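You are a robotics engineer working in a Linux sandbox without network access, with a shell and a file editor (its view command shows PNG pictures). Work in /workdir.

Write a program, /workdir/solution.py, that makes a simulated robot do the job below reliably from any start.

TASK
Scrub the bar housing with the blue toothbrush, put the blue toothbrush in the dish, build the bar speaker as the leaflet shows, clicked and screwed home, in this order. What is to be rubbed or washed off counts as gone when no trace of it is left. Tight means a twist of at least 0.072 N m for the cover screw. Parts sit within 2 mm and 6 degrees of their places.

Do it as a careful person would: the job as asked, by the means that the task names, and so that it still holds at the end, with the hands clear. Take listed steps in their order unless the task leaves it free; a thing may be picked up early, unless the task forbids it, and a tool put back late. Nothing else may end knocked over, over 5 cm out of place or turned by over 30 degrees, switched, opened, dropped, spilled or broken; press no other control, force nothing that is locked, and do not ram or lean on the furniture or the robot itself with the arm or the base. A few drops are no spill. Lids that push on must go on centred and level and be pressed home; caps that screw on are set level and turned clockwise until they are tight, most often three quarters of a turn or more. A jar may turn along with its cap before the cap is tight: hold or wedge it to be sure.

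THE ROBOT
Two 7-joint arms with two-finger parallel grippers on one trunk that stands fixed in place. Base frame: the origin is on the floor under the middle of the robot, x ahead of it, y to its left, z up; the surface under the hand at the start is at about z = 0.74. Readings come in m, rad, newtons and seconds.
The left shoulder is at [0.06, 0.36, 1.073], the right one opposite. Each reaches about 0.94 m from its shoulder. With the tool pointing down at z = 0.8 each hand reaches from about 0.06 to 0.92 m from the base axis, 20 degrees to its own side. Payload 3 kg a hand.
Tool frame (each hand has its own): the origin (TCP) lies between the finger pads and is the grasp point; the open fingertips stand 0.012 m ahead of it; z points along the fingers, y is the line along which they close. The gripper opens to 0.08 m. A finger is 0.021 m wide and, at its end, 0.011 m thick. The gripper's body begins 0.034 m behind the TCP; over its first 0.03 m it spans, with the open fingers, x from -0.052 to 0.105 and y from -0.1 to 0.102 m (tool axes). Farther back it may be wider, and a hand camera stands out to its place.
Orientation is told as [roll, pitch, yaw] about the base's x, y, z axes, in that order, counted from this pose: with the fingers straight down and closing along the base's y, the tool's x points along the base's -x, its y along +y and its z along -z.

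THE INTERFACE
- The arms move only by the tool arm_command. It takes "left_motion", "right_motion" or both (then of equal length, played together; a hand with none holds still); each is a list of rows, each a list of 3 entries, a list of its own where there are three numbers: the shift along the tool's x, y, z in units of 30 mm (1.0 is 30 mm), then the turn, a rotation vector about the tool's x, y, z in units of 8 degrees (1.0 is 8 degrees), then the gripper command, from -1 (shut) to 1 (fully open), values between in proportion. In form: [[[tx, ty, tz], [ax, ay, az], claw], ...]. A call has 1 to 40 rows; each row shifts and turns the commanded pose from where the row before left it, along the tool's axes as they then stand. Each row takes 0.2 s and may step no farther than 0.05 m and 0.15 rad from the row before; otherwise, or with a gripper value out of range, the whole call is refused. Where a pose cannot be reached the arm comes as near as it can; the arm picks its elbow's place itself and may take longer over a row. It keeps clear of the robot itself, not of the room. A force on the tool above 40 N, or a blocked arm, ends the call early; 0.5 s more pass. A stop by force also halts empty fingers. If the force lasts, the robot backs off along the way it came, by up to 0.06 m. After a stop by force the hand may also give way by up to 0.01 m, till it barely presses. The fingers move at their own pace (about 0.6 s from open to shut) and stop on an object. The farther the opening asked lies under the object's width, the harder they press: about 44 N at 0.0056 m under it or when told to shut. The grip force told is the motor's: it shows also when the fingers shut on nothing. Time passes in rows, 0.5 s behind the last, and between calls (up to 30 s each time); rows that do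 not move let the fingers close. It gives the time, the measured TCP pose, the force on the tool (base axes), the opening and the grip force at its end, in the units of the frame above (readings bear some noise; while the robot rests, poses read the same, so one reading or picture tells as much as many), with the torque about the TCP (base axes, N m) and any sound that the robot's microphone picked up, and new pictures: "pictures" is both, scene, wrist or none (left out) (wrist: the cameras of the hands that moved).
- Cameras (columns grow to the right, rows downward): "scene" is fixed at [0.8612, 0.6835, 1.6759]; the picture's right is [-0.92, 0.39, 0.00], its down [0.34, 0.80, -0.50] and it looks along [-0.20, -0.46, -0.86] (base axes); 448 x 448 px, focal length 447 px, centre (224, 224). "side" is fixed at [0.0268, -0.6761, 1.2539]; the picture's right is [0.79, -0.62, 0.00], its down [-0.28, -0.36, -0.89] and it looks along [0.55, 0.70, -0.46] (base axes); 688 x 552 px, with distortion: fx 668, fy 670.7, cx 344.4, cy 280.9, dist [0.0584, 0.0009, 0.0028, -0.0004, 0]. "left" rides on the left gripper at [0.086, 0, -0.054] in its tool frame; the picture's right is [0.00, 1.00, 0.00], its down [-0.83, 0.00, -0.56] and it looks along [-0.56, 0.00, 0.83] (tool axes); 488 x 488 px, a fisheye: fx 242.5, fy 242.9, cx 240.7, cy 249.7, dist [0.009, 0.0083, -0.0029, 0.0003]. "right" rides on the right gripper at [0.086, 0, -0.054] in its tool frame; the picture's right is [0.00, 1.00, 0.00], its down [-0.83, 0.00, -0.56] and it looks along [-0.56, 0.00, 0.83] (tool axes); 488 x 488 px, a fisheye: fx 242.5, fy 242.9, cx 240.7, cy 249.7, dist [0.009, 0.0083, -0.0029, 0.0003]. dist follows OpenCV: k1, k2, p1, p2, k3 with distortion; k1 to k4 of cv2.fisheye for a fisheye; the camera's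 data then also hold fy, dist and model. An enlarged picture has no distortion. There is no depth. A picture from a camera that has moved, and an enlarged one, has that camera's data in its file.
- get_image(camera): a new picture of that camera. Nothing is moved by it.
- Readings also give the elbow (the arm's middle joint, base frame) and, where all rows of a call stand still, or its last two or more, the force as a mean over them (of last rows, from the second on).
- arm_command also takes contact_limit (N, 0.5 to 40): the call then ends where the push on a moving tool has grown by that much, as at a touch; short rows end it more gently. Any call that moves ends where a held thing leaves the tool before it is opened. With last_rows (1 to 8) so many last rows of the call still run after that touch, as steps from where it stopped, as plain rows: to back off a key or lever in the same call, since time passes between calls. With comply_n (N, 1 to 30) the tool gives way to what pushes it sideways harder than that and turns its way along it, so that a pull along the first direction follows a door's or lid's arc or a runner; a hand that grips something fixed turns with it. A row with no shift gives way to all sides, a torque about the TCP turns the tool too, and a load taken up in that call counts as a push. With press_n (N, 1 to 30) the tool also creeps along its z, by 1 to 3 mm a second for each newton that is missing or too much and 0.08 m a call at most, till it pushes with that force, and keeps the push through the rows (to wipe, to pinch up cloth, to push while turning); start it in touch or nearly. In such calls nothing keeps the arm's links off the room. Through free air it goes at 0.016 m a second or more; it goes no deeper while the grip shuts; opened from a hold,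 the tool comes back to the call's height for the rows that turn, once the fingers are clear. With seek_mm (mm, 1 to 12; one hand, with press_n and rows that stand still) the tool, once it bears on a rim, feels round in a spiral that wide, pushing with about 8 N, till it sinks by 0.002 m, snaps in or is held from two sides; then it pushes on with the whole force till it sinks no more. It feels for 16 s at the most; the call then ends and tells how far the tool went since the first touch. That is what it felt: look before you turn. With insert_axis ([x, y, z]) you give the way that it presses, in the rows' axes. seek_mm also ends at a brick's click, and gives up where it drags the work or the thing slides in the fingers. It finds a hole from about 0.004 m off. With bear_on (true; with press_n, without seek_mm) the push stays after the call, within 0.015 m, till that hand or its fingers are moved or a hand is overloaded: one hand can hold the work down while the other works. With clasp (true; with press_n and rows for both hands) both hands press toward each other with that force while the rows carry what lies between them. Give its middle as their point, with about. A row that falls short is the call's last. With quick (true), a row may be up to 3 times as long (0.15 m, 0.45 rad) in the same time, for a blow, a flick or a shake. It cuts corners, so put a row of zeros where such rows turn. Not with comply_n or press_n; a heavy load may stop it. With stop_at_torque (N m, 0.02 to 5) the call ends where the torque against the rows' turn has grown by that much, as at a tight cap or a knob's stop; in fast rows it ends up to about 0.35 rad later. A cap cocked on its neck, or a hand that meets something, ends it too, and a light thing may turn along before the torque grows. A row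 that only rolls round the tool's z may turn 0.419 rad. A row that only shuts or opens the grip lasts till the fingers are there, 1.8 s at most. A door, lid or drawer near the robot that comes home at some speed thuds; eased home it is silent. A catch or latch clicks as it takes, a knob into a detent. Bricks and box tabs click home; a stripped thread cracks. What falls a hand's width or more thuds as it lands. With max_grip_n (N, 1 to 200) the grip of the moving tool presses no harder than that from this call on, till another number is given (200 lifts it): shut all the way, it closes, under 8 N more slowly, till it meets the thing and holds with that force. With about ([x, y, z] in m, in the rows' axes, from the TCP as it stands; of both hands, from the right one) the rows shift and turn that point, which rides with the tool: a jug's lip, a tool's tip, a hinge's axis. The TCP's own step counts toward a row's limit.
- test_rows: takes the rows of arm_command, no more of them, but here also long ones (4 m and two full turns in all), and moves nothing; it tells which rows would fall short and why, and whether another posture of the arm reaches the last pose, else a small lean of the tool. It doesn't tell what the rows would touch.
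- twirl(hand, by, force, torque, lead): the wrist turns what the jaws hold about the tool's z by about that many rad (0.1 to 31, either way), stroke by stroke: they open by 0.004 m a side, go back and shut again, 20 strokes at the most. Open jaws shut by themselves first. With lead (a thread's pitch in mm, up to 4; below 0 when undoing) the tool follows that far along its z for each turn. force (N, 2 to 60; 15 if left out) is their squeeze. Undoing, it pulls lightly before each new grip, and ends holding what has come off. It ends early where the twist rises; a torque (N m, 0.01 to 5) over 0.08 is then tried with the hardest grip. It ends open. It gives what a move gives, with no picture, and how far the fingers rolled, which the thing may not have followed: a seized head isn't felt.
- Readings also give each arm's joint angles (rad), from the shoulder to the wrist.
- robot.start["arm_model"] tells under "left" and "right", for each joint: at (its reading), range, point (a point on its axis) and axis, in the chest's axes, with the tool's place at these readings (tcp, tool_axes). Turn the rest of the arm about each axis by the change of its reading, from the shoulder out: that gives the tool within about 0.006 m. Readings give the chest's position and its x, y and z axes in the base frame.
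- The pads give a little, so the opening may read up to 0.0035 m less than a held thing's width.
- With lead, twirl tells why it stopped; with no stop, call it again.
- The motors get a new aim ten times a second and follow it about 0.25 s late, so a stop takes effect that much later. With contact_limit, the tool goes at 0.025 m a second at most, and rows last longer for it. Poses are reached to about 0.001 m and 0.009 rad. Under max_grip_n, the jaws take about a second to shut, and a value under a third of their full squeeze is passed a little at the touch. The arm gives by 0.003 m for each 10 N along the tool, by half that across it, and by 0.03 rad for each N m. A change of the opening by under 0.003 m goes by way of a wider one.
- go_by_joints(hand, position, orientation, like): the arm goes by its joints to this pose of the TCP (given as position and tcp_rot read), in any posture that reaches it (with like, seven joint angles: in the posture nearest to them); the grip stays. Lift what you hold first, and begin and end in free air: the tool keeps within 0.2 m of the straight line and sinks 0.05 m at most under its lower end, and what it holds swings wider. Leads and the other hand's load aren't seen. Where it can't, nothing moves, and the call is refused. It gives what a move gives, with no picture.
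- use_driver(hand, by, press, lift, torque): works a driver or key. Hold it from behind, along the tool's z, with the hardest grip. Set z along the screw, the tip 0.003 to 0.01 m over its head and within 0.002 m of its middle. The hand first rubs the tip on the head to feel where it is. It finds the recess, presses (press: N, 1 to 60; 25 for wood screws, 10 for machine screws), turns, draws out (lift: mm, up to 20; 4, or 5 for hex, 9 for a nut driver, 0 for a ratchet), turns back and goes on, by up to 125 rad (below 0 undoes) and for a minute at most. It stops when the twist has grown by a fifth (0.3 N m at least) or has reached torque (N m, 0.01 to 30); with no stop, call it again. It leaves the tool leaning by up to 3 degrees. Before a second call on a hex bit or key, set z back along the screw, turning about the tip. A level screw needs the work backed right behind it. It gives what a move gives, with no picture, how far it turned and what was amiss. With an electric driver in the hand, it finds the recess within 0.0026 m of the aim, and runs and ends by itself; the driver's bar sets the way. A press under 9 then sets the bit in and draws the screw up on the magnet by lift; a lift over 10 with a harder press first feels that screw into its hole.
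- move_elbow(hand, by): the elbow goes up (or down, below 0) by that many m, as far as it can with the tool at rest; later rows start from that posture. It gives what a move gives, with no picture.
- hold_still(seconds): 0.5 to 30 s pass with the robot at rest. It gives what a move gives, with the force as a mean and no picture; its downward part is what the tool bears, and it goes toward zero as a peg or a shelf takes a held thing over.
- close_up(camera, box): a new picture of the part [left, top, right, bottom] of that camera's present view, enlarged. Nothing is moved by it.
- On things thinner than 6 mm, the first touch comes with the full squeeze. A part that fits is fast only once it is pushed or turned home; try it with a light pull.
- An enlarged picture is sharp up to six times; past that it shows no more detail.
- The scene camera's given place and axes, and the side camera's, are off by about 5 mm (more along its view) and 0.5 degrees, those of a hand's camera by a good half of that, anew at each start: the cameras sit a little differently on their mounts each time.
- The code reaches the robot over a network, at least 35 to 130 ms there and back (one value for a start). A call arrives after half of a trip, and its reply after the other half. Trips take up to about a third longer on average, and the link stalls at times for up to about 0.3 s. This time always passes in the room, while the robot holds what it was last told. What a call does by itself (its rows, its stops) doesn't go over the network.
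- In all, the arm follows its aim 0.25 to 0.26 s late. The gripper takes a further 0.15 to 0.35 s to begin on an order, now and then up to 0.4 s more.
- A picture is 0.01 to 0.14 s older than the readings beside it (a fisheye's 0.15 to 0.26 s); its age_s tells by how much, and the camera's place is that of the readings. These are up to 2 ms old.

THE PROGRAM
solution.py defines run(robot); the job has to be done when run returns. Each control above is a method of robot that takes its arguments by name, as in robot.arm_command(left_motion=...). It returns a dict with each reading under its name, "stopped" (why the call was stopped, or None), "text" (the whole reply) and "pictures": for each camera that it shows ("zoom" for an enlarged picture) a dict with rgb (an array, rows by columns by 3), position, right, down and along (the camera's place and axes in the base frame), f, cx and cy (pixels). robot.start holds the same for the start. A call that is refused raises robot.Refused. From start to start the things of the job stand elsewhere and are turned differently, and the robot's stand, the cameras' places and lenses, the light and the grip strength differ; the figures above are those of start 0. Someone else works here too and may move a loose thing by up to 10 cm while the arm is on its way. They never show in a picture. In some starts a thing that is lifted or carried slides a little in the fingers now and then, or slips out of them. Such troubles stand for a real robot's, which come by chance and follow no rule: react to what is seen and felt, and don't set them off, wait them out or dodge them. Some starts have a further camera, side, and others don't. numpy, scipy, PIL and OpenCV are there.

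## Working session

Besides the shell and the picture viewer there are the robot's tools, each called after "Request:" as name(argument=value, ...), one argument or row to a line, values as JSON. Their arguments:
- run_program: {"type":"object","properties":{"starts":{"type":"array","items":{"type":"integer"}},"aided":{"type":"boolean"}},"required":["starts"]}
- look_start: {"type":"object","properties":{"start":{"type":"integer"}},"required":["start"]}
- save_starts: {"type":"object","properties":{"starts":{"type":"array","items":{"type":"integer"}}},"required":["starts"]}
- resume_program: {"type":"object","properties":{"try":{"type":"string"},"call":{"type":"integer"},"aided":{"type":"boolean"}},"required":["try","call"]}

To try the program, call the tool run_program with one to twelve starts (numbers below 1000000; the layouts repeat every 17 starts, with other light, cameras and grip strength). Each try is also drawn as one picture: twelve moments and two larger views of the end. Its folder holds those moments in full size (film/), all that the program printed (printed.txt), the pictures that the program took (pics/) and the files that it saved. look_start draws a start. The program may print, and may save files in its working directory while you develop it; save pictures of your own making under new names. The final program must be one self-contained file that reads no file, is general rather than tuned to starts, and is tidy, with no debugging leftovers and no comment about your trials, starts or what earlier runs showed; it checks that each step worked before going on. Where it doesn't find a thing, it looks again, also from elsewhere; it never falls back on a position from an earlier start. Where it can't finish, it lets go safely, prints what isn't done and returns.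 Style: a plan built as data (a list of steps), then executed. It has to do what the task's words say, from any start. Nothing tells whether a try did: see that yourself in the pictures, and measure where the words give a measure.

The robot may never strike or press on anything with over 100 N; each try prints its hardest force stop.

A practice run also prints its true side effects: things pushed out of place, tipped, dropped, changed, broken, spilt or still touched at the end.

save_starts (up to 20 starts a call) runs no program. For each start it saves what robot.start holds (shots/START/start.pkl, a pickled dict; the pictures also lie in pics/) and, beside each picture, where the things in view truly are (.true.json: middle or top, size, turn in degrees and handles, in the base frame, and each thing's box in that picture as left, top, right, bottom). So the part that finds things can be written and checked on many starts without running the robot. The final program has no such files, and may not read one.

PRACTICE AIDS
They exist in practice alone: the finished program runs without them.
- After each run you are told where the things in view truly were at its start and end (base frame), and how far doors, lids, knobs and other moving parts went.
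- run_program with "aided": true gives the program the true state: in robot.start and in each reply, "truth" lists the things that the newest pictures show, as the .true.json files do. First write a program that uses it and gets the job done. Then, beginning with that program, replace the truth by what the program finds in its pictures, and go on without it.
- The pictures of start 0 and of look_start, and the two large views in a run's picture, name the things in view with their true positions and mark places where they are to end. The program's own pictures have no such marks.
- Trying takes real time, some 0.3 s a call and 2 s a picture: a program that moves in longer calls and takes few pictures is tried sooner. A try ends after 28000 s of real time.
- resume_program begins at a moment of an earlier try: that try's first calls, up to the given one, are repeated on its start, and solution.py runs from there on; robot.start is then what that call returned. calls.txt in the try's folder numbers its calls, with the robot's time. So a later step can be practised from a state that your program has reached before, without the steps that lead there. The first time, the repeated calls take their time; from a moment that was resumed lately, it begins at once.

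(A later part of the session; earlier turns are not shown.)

View /workdir/runs/045_start28/film.png

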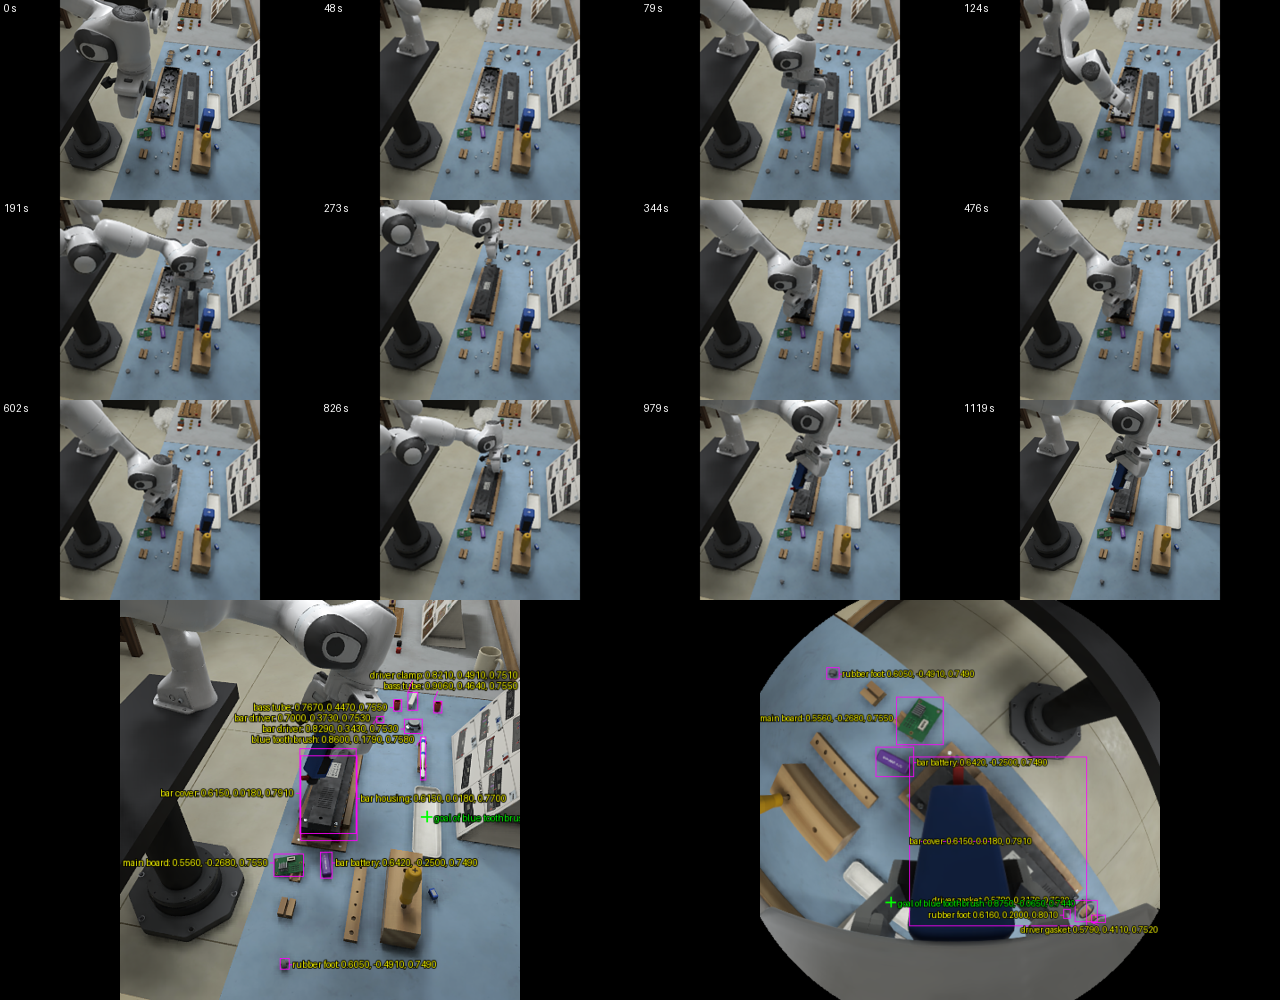

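```bash
cd /workdir; wc -l src/*
```

```text
  180 src/1_geometry.py
  198 src/2_things.py
   53 src/3_relief.py
  392 src/4_vision.py
  191 src/5_arms.py
  128 src/6_plans.py
  295 src/7_bench.py
  247 src/8_job.py
 1684 total
```

```bash
cd /workdir; cat src/1_geometry.py src/2_things.py src/3_relief.py
```

```text
"""Scrub the bar housing, put the toothbrush in the dish, and build the bar speaker.

Every thing has a model made of convex solids. The models serve to find the things in the pictures of the hand
cameras, to measure their poses by their edges, and to keep the hands clear of them. The job is the list PLAN.
Lengths are in mm, angles in degrees and forces in N; poses are 4 x 4 matrices in the base frame.
"""
import re
from dataclasses import dataclass, field, replace
from functools import cache, cached_property
from itertools import combinations, product

import cv2
import numpy as np
from numpy.linalg import inv, norm
from scipy.spatial import ConvexHull
from scipy.spatial.transform import Rotation

TABLE = 740.0
UP = np.array([0.0, 0.0, 1.0])
CREASE = 40  # a sharper bend between two faces shows as a line


# ---------------------------------------------------------------------------------------------------------------------
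# Geometry

def frame(position=(0, 0, 0), axes=np.eye(3)):
    result = np.eye(4)
    result[:3, :3], result[:3, 3] = axes, position
    return result


def pose(x=0, y=0, z=0, roll=0, pitch=0, yaw=0):
    return frame((x, y, z), Rotation.from_euler("xyz", [roll, pitch, yaw], degrees=True).as_matrix())


def carried(by, points):
    """Points of the frame `by`, told in its parent frame; `by` may be a stack of frames."""
    by = np.asarray(by)
    moved = np.asarray(points) @ np.swapaxes(by[..., :3, :3], -1, -2)
    return moved + (by[:3, 3] if by.ndim == 2 else by[..., None, :3, 3])


def nudged(start, change):
    """A pose shifted by change[:3] and turned about its own origin by the rotation vector change[3:]."""
    change = np.array(change, float)
    result = np.tile(start, change.shape[:-1] + (1, 1))
    result[..., :3, :3] = Rotation.from_rotvec(change[..., 3:], degrees=True).as_matrix() @ start[:3, :3]
    result[..., :3, 3] += change[..., :3]
    return result


def change_between(start, end):
    turn = Rotation.from_matrix(end[:3, :3] @ start[:3, :3].T).as_rotvec(degrees=True)
    return np.r_[end[:3, 3] - start[:3, 3], turn]


def raised(start, height):
    return frame(UP * height) @ start


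def unit(vectors):
    return vectors / np.maximum(norm(vectors, axis=-1, keepdims=True), 1e-9)


def angle_between(a, b):
    return np.degrees(np.arccos(np.clip((unit(a) * unit(b)).sum(-1), -1, 1)))


def lots(count, columns=1):
    """Evenly spread numbers between 0 and 1."""
    return np.arange(count)[:, None] * np.sqrt([2, 3, 5, 7, 11, 13][:columns]) % 1


class Solid:
    """A convex body of one colour: the hull of some points. An unlined one shows no creases."""

    def __init__(self, points, colour=None, lined=True):
        hull = ConvexHull(np.array(points, float))
        self.colour, self.lined = colour, lined
        self.corners = hull.points[hull.vertices]
        self.triangles, self.normals = hull.points[hull.simplices], hull.equations[:, :3]
        self.planes, face = np.unique(hull.equations.round(5) + 0.0, axis=0, return_inverse=True)
        self.edges = np.array([[*np.delete(self.triangles[i], k, axis=0), self.normals[i], self.normals[j]]
                               for i, neighbours in enumerate(hull.neighbors) for k, j in enumerate(neighbours)
                               if j > i and face[i] != face[j]])
        self.edges = self.edges[lined | (angle_between(self.edges[:, 2], self.edges[:, 3]) < CREASE)]


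def circle(radius, z, at=(0, 0), span=(0, 360)):
    steps = max(2, round((span[1] - span[0]) / (10 if radius > 12 else 20)))
    angles = np.radians(np.linspace(*span, steps + 1))
    radius = radius * (1 + (angles[1] - angles[0]) ** 2 / 10)
    return np.c_[at[0] + radius * np.cos(angles), at[1] + radius * np.sin(angles), np.full(steps + 1, z)]


def oblong(half, z, at=(0, 0), corner=0):
    """The closed outline of a level rectangle, with rounded corners if `corner` gives their radius."""
    signs = [(1, 1), (-1, 1), (-1, -1), (1, -1)]
    centres = [np.add(at, np.multiply(sign, np.subtract(half, corner))) for sign in signs]
    points = np.vstack([circle(corner, z, centre, (90 * k, 90 * k + 90)) if corner else [[*centre, z]]
                        for k, centre in enumerate(centres)])
    return np.vstack([points, points[:1]])


def drum(radius, heights, colour, at=(0, 0), top_radius=None, lined=True):
    return Solid(np.vstack([circle(radius, heights[0], at), circle(top_radius or radius, heights[1], at)]),
                 colour, lined)


def block(half, heights, colour, at=(0, 0), corner=0, lined=True):
    return Solid(np.vstack([oblong(half, z, at, corner) for z in heights]), colour, lined)


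def pillow(half, heights, rounding, colour):
    """A block with all its edges rounded."""
    return Solid(np.vstack([oblong(np.subtract(half, rounding * (1 - np.cos(angle))), z, corner=rounding * np.cos(angle))
                            for angle in np.radians([0, 28, 56, 84]) for sag in [rounding * (1 - np.sin(angle))]
                            for z in (heights[0] + sag, heights[1] - sag)]), colour)


def line(points, facing=UP):
    """A line drawn on a surface."""
    return np.array([[a, b, facing, facing] for a, b in zip(points[:-1], points[1:])], float)


class Shape:
    """Solids and lines in one frame, with sample points along their edges and on their skin."""

    def __init__(self, *pieces):
        self.solids = [piece for piece in pieces if isinstance(piece, Solid)]
        self.lines = [piece for piece in pieces if not isinstance(piece, Solid)]
        self.corners = np.vstack([solid.corners for solid in self.solids])
        self.middle = (self.corners.min(0) + self.corners.max(0)) / 2
        self.radius = norm(self.corners - self.middle, axis=1).max()
        self.planes = np.vstack([solid.planes for solid in self.solids])
        self.firsts = np.cumsum([0] + [len(solid.planes) for solid in self.solids[:-1]])

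    @cached_property
    def edges(self):
        """Per sample: point, direction, the normals of both sides, length, whether it is a crease, and a lot."""
        edges = np.vstack([solid.edges for solid in self.solids] + self.lines)
        lengths = norm(edges[:, 1] - edges[:, 0], axis=1)
        counts = np.ceil(lengths / 1.2).astype(int)
        share = np.concatenate([(np.arange(count) + 0.5) / count for count in counts if count])
        start, end, left, right = np.repeat(edges, counts, axis=0).transpose(1, 0, 2)
        bend = angle_between(left, right)
        return (start + (end - start) * share[:, None], unit(end - start), left, right,
                np.repeat(lengths / np.maximum(counts, 1), counts), (bend > CREASE) | (bend < 0.01),
                lots(len(share))[:, 0])

    @cached_property
    def skin(self):
        """Per sample: point, normal and the number of its solid."""
        triangles = np.vstack([solid.triangles for solid in self.solids])
        areas = np.cumsum(norm(np.cross(triangles[:, 1] - triangles[:, 0], triangles[:, 2] - triangles[:, 0]), axis=1))
        lot = lots(900, 3)
        chosen = np.searchsorted(areas, lot[:, 0] * areas[-1])
        weights = np.diff(np.sort(lot[:, 1:], axis=1), prepend=0, append=1)
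        points = (triangles[chosen] * weights[..., None]).sum(1)
        normals = np.vstack([solid.normals for solid in self.solids])[chosen]
        owner = np.repeat(np.arange(len(self.solids)), [len(solid.triangles) for solid in self.solids])[chosen]
        bare = self.gap(points + 0.05 * normals) > 0
        return points[bare], normals[bare], owner[bare]

    def gap(self, points):
        return np.maximum.reduceat(points @ self.planes[:, :3].T + self.planes[:, 3], self.firsts, axis=-1).min(-1)

    def hides(self, points, eye):
        """Which of the points the shape hides from the eye."""
        rays = eye - points
        along = np.clip(((self.middle - points) * rays).sum(1) / (rays * rays).sum(1), 0, 1)
        result = norm(points + rays * along[:, None] - self.middle, axis=1) < self.radius
        if result.any():
            here = (points[result] @ self.planes[:, :3].T + self.planes[:, 3] + 0.15).astype(np.float32)
            rise = (self.planes[:, :3] @ eye + self.planes[:, 3] + 0.15).astype(np.float32) - here
            crossing = -here / np.where(rise == 0, 1e-9, rise)
            enters = np.maximum.reduceat(np.where(rise < 0, crossing, 0), self.firsts, axis=1)
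            leaves = np.minimum.reduceat(np.where(rise < 0, 1, crossing), self.firsts, axis=1)
            result[result] = (np.maximum(enters, 0) < np.minimum(leaves, 1)).any(1)
        return result
# ---------------------------------------------------------------------------------------------------------------------
# The things. Each stands upright on z = 0 of its frame, turned as it belongs in the housing, whose length is along y.

# Ranges of red and blue against green and of brightness, as logarithms, with the mat's own taken off.
COLOURS = {
    "mat": [(-0.04, 0.05), (-0.04, 0.04), (-1.3, 0.5)],
    "tan": [(0.27, 0.44), (-0.54, -0.28), (-1.2, 0.3)],
    "dark": [(0.09, 0.25), (-0.16, -0.04), (-3.0, -0.55)],
    "grey": [(0.11, 0.18), (-0.12, -0.06), (-1.0, 0.05)],
    "white": [(0.10, 0.20), (-0.22, -0.09), (-0.4, 0.9)],
    "steel": [(0.07, 0.19), (-0.17, -0.04), (-1.0, 0.9)],
    "red": [(0.5, 1.7), (-0.35, 0.0), (-2.2, 0.2)],
    "green": [(-0.7, 0.0), (-0.66, -0.2), (-1.7, 0.2)],
    "purple": [(0.24, 0.7), (0.18, 0.8), (-1.5, 0.3)],
    "blue": [(-0.7, -0.03), (0.14, 0.8), (-1.7, 0.2)],
    "yellow": [(0.3, 0.5), (-1.5, -0.75), (-1.4, 0.2)],
}
SIGNS = (-1, 1)
QUARTERS = list(product(SIGNS, SIGNS))
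STANDING = (pose(),)
LYING = pose(roll=90)
ALONG_X, ALONG_Y, ANY_YAW = (90, 270), (0, 180), tuple(range(0, 360, 15))


@dataclass(frozen=True)
class Grip:
    """How the pads take a thing from above: over which points, with which yaws, and how far down, best first."""
    tops: tuple
    width: float
    yaws: tuple
    bites: tuple
    tilts: tuple = (0, 10, -10, 20, -20, 30, -30, 38, -38, 45, -45, 51, -51)
    force: float = 200


@dataclass(eq=False)
class Kind:
    name: str
    shape: Shape
    turns: int = 1  # how many times in a full turn about its z it is the same; 24 stands for round
    grip: Grip = None
    rests: tuple = STANDING  # the ways in which it may lie
    least: float = 0.3  # the quality that a fit must have
    swing: float = None  # the most that it is turned, if it always faces the robot
    lookalikes: tuple = ()  # yaws at which it looks nearly the same


@dataclass(eq=False)
class Body:
    kind: Kind
    pose: np.ndarray
    views: tuple = ()  # the pictures that showed it where it now is

    @property
    def shape(self):
        return self.kind.shape

    @property
    def middle(self):
        return carried(self.pose, self.shape.middle)

    @property
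    def corners(self):
        return carried(self.pose, self.shape.corners)

    def gap(self, points):
        return self.shape.gap(carried(inv(self.pose), points))

    def hides(self, points, eye):
        back = inv(self.pose)
        return self.shape.hides(carried(back, points), carried(back, eye))


SCREW_PLACES = [(38.5 * i, 181 * j) for i, j in QUARTERS]
BOARD_PINS = [(0, -29), (-19, 29), (19, 29)]
FLOOR, RIM = 12.5, 35.0


def housing_shape():
    pieces = [block((47.8, 199.7), (9, FLOOR), "dark", lined=False), line(oblong((45.4, 197.3), FLOOR)),
              line(oblong((47.8, 199.7), RIM)), line(oblong((45.4, 197.3), RIM)),
              drum(20.7, (FLOOR, 19), "dark"), *(line(circle(radius, 19)) for radius in (18.7, 12.4, 10.5))]
    for side in SIGNS:
        pieces += [block((1.2, 199.7), (9, RIM), "dark", (46.6 * side, 0), lined=False),
                   block((47.8, 1.2), (9, RIM), "dark", (0, 198.5 * side), lined=False),
                   drum(7.5, (FLOOR, 22.5), "dark", (0, 181 * side), 6.7), line(circle(5.45, 22.5, (0, 181 * side))),
                   block((1.25, 12), (11, 21), "dark", (34.15 * side, 56))]
    for i, j in QUARTERS:
        post = (0, 118 * j + 36 * i)
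        rib = [circle(radius, 24.4, span=(25, 65)) * (i, j, 1) for radius in (31.1, 33)]
        pieces += [drum(4.9, (11, 30.8), "dark", post), drum(2.45, (30.8, 39), "dark", post),
                   block((5.85, 1.25), (11, 21), "dark", (29.55 * i, 56 + 13.3 * j))]
        for seat in (np.array([0, 118 * side, 0]) for side in SIGNS):
            pieces += [Solid(np.vstack([*rib, *(arc * (1, 1, 0.5) for arc in rib)]) + seat, "dark", lined=False),
                       line(np.vstack([rib[0], rib[1][::-1], rib[0][:1]]) + seat)]
    for at in SCREW_PLACES:
        pieces += [drum(5.45, (11, RIM), "dark", at), line(circle(2.65, RIM, at))]
    for at in BOARD_PINS:
        pieces += [drum(3.3, (11, 25.6), "dark", at), drum(1.55, (25.6, 31.2), "dark", at)]
    return Shape(*pieces)


def driver_shape():
    window = np.vstack([circle(25.6, 6.8, span=(-25, 25)), circle(19.6, 12.6, span=(-25, 25))[::-1]])
    windows = [carried(pose(yaw=yaw), window) for yaw in (0, 90, 180, 270)]
    return Shape(drum(29, (0, 3.1), "white"), drum(25.9, (3.1, 6.5), "steel"),
                 drum(25.5, (6.5, 12.5), "steel", top_radius=19.3, lined=False),
                 *(Solid(np.vstack([corners, corners - UP]), "dark") for corners in windows),
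                 drum(18, (12.5, 15.7), "steel", lined=False), drum(18, (15.7, 22.8), "dark"),
                 drum(16.7, (22.8, 25.8), "white"), block((1.2, 9.5), (8, 17), "white", (23.3, 0)))


def brush_shape():
    """The brush lies along y with its head at -y and its bristles down; its axis is at z = 12."""
    profile = [(-62, 2.7, 2.3), (-42, 2.7, 2.4), (-20, 4.2, 3.5), (2, 6.4, 5.4), (16, 6.3, 5.4), (28, 5.6, 4.6),
               (58, 6.6, 5.6), (78, 6.3, 5.4), (88, 4.8, 4.0), (95.5, 1.5, 1.2)]
    rings = [circle(1, 0)[:, [0, 2, 1]] * (wide, 0, high) + (0, y, 12) for y, wide, high in profile]
    head = [(side * x, y, z) for side in SIGNS for z in (9.6, 14.2)
            for x, y in [(2.7, -61), (6.2, -69), (6.2, -89.5), (3.7, -93.5)]]
    return Shape(*(Solid(np.vstack(pair), "blue" if k in (3, 6) else "white", lined=False)
                   for k, pair in enumerate(zip(rings, rings[1:]))),
                 Solid(head, "white"), block((5, 11.5), (0, 9.6), "steel", (0, -80)))


def electric_driver_shape():
    """The bit's tip is at z = 0."""
    arm = [(5.1, 1.15), (1.15, 1.15), (1.15, 5.1)]
    cross = [(i * x, j * y, 220) for i, j in [(1, 1), (-1, 1), (-1, -1), (1, -1)] for x, y in arm[::i * j]]
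    panel = oblong((13.2, 36.6), 0, (0, 152.6))[:, [0, 2, 1]]
    return Shape(pillow((20.65, 20.65), (112, 220), 5, "blue"), line(cross + cross[:1]),
                 *(line(panel + (0, 20.7 * side, 0), (0, side, 0)) for side in SIGNS),
                 Solid(np.vstack([circle(14.2, 112), circle(14.2, 93), circle(7, 86)]), "dark", lined=False),
                 Solid(np.vstack([circle(3.3, 86), circle(3.3, 7), circle(0.8, 0)]), lined=False),
                 block((9, 4), (98.2, 106.2), "red", (-22, 0)))


HOUSING = Kind("housing", housing_shape(), least=0.2)
NEST = Kind("nest", Shape(
    block((67.8, 221.8), (0, 7.2), "tan"), *(block((8, 149.7), (7.2, 21.4), "tan", (57.7 * side, 0)) for side in SIGNS),
    *(block((29.7, 9), (7.2, 21.4), "tan", (0, 210.9 * side)) for side in SIGNS)))
FULL_NEST = Kind("housing in its nest", Shape(
    *NEST.shape.solids, block((47.8, 199.7), (7.2, RIM), "dark", lined=False), line(oblong((47.8, 199.7), RIM))), 2)
BATTERY = Kind("battery", Shape(pillow((31.8, 11), (0, 18), 3, "purple")), 2,
               Grip([(x, 0, 15) for x in (0, 16, -16, 22, -22)], 22, ALONG_Y, (8, 6, 4)))
GASKET = Kind("gasket", Shape(
    *(Solid(np.vstack([circle(radius, z, span=(start, start + 20)) for radius in (23.9, 29) for z in (0, 5)]), "grey",
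            lined=False) for start in range(0, 360, 20)),
    *(line(circle(radius, z)) for radius in (23.5, 29) for z in (0, 5))), 24, Grip([(0, 0, 5)], 58, ANY_YAW, (4.2,)))
DRIVER = Kind("driver", driver_shape(), 1, Grip([(0, 0, 22.8)], 36, ANY_YAW, (8, 6)), lookalikes=(0, 90, 180, 270))
BOARD = Kind("main board", Shape(
    block((25, 35), (0, 1.6), "green"), block((8, 9.75), (1.6, 14.8), "steel", (-9.1, 10)),
    block((5.1, 9.55), (1.6, 9), "white", (11, -8)), line(oblong((2.05, 6.6), 9, (11, -8))),
    *(line(circle(radius, 1.6, at)) for at in BOARD_PINS for radius in (2, 3.15))), 1,
    Grip([(-9.1, 13, 14.8), (-9.1, 10, 14.8)], 16, ALONG_X, (9, 6.5, 4.5)))
PLUG = Kind("blue plug", Shape(block((5.95, 10.95), (6, 19.4), "blue"), block((1.8, 6), (0, 6), None),
                               block((3.9, 7), (19.4, 19.6), None)), 2, Grip([(0, 0, 19.4)], 22, ALONG_Y, (10, 7)))
CLAMP = Kind("clamp", Shape(block((7.9, 43), (13.8, 21.8), "white"),
                            *(drum(6.1, (0, 13.8), "steel", (0, 36 * side)) for side in SIGNS)), 2,
             Grip([(0, y, 21.8) for y in (0, 15, -15)], 16, ALONG_X, (7, 5)))
TUBE = Kind("bass tube", Shape(drum(11.45, (0, 31), "red"), line(circle(9.5, 31))), 24,
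            Grip([(0, 0, 31)], 23, ANY_YAW, (12, 8)))
COVER = Kind("cover", Shape(
    block((47.9, 200), (4.3, 6.7), "dark"), block((27.85, 200), (6.7, 27.3), "dark"),
    block((15, 30), (27.3, 27.4), "white"), block((45, 197), (0, 4.3), None, lined=False),
    *(line(circle(3.4, 6.7, at)) for at in SCREW_PLACES), *(line(circle(4.4, 27.3, (0, 181 * side))) for side in SIGNS),
    *(line(oblong((17, 1.28), 27.3, (0, side * y))) for side in SIGNS for y in range(75, 146, 7))), 2,
    Grip([(0, 0, 27.3)], 55.7, ALONG_X, (15, 11)))
FOOT = Kind("rubber foot", Shape(
    Solid(np.vstack([circle(9, 5.2), circle(9, 13.4), circle(8.6, 14.5), circle(7.6, 15)]), "grey"),
    drum(3.5, (0, 5.2), None)), 24, Grip([(0, 0, 14.5)], 18, ANY_YAW, (7.5, 5.5, 3.5)),
    rests=(pose(), LYING, pose(roll=45)))
SCREW = Kind("screw", Shape(Solid(np.vstack([circle(4.45, 9.7), circle(4.45, 12.7), circle(3.6, 13.8)]), "steel"),
                            drum(2.45, (0, 9.7), "steel"), line(circle(2.9, 13.8))), 24,
             Grip([(0, 0, 13.8)], 9, ANY_YAW, (5, 3.8), force=20), rests=(pose(), pose(roll=79)))
BRUSH = Kind("toothbrush", brush_shape(), 1, Grip([(0, 22, 16)], 12.5, (270,), (13.5, 10), tilts=(-20, -12, -4)))
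DISH = Kind("dish", Shape(
    block((32, 117), (0, 4), "white", corner=11, lined=False), line(oblong((35, 120), 16, corner=14)),
    *(block((2, 110), (0, 16), "white", (33 * side, 0), lined=False) for side in SIGNS),
    *(block((28, 2), (0, 16), "white", (0, 118 * side), lined=False) for side in SIGNS)), 2)
ELECTRIC_DRIVER = Kind("electric driver", electric_driver_shape(), 1,
                       Grip([(0, 0, 215)], 41.3, ALONG_Y, (28,), tilts=(0,)))
TOOL_BLOCK = Kind("tool block", Shape(block((35, 95), (0, 70), "tan"),
                                      *(line(circle(4.8, 70, (0, 42 * side))) for side in SIGNS)), 2, least=0.18)
HAND_DRIVER = Kind("hand driver", Shape(Solid(np.vstack([circle(11, 84), circle(16, 175), circle(11, 191)]), "yellow"),
                                        drum(3.3, (0, 84), None)), 24)
LEAFLET = Kind("leaflet", Shape(Solid([(x, 210 * side, z) for side in SIGNS
                                       for x, z in [(0, 0), (150, 287), (150, 286), (0.5, 0)]], "white")), least=0.2, swing=25)

PALM = Kind("palm", Shape(block((22, 103), (-112, -34), None), block((12, 16), (-80, -42), None, at=(-39, 0))))
FINGER = Kind("finger", Shape(
    block((9, 6), (-5.5, 12), None, at=(0, 6)),
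    Solid([(x, y, z) for x in (-10.5, 10.5) for y, z in [(0, -5.5), (13, -5.5), (25, -21), (25, -34), (4, -34)]])))
MOUNT = frame((86, 0, -54), np.array([[0, 1, 0], [-0.8268, 0, -0.5625], [-0.5625, 0, 0.8268]]).T)
MOUNT_SPREAD = (2, 2, 2, 0.3, 0.3, 0.3)


def hand_bodies(tool, opening):
    return [Body(PALM, tool), *(Body(FINGER, tool @ pose(yaw=yaw) @ pose(y=opening / 2)) for yaw in (0, 180))]
# ---------------------------------------------------------------------------------------------------------------------
# The bench seen from above

class Grid:
    """Square cells over a level rectangle: rows run along x, columns along y."""

    def __init__(self, low, high, cell):
        self.low, self.cell = np.array(low[:2], float), cell
        self.size = tuple(np.ceil((np.array(high[:2]) - self.low) / cell).astype(int) + 1)

    def places(self, z=0.0):
        x, y = (np.indices(self.size) * self.cell) + self.low[:, None, None]
        return np.stack([x, y, np.broadcast_to(z, self.size)], -1)

    def index(self, points):
        cells = np.clip(np.rint((points[..., :2] - self.low) / self.cell), 0, np.subtract(self.size, 1)).astype(int)
        return cells[..., 0], cells[..., 1]

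    def disc(self, radius):
        steps = np.arange(-int(radius / self.cell), int(radius / self.cell) + 1) * self.cell
        return (np.hypot(*np.meshgrid(steps, steps)) <= radius + 0.2 * self.cell).astype(np.uint8)


class Relief:
    """The heights and colours of the bodies' upper sides. What stays above it can come and go vertically."""

    def __init__(self, bodies, grid, ground=TABLE):
        self.grid, self.widened = grid, {}
        self.heights, self.colours = np.full(grid.size, ground, np.float32), np.full(grid.size, "", "U8")
        places = grid.places()
        for body in bodies:
            for solid in body.shape.solids:
                rows, columns = grid.index(carried(body.pose, solid.corners))
                window = np.s_[rows.min():rows.max() + 1, columns.min():columns.max() + 1]
                planes = solid.planes @ inv(body.pose)
                steep = np.where(np.abs(planes[:, 2]) < 1e-4, 1e-4, planes[:, 2])
                levels = -(places[window][..., :2] @ planes[:, :2].T + planes[:, 3]) / steep
                top = levels[..., steep > 0].min(-1)
                higher = (top >= levels[..., steep < 0].max(-1)) & (top > self.heights[window])
                self.heights[window][higher], self.colours[window][higher] = top[higher], solid.colour or ""

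    def under(self, points, margin=0.0):
        """The greatest height within the margin of each point."""
        if margin not in self.widened:
            self.widened[margin] = cv2.dilate(self.heights, self.grid.disc(margin))
        return self.widened[margin][self.grid.index(points)]

    def headroom(self, points, margin=0.0):
        return (points[..., 2] - self.under(points, margin)).min(-1)


def around(point, half, cell):
    return Grid(np.subtract(point[:2], half), np.add(point[:2], half), cell)
```

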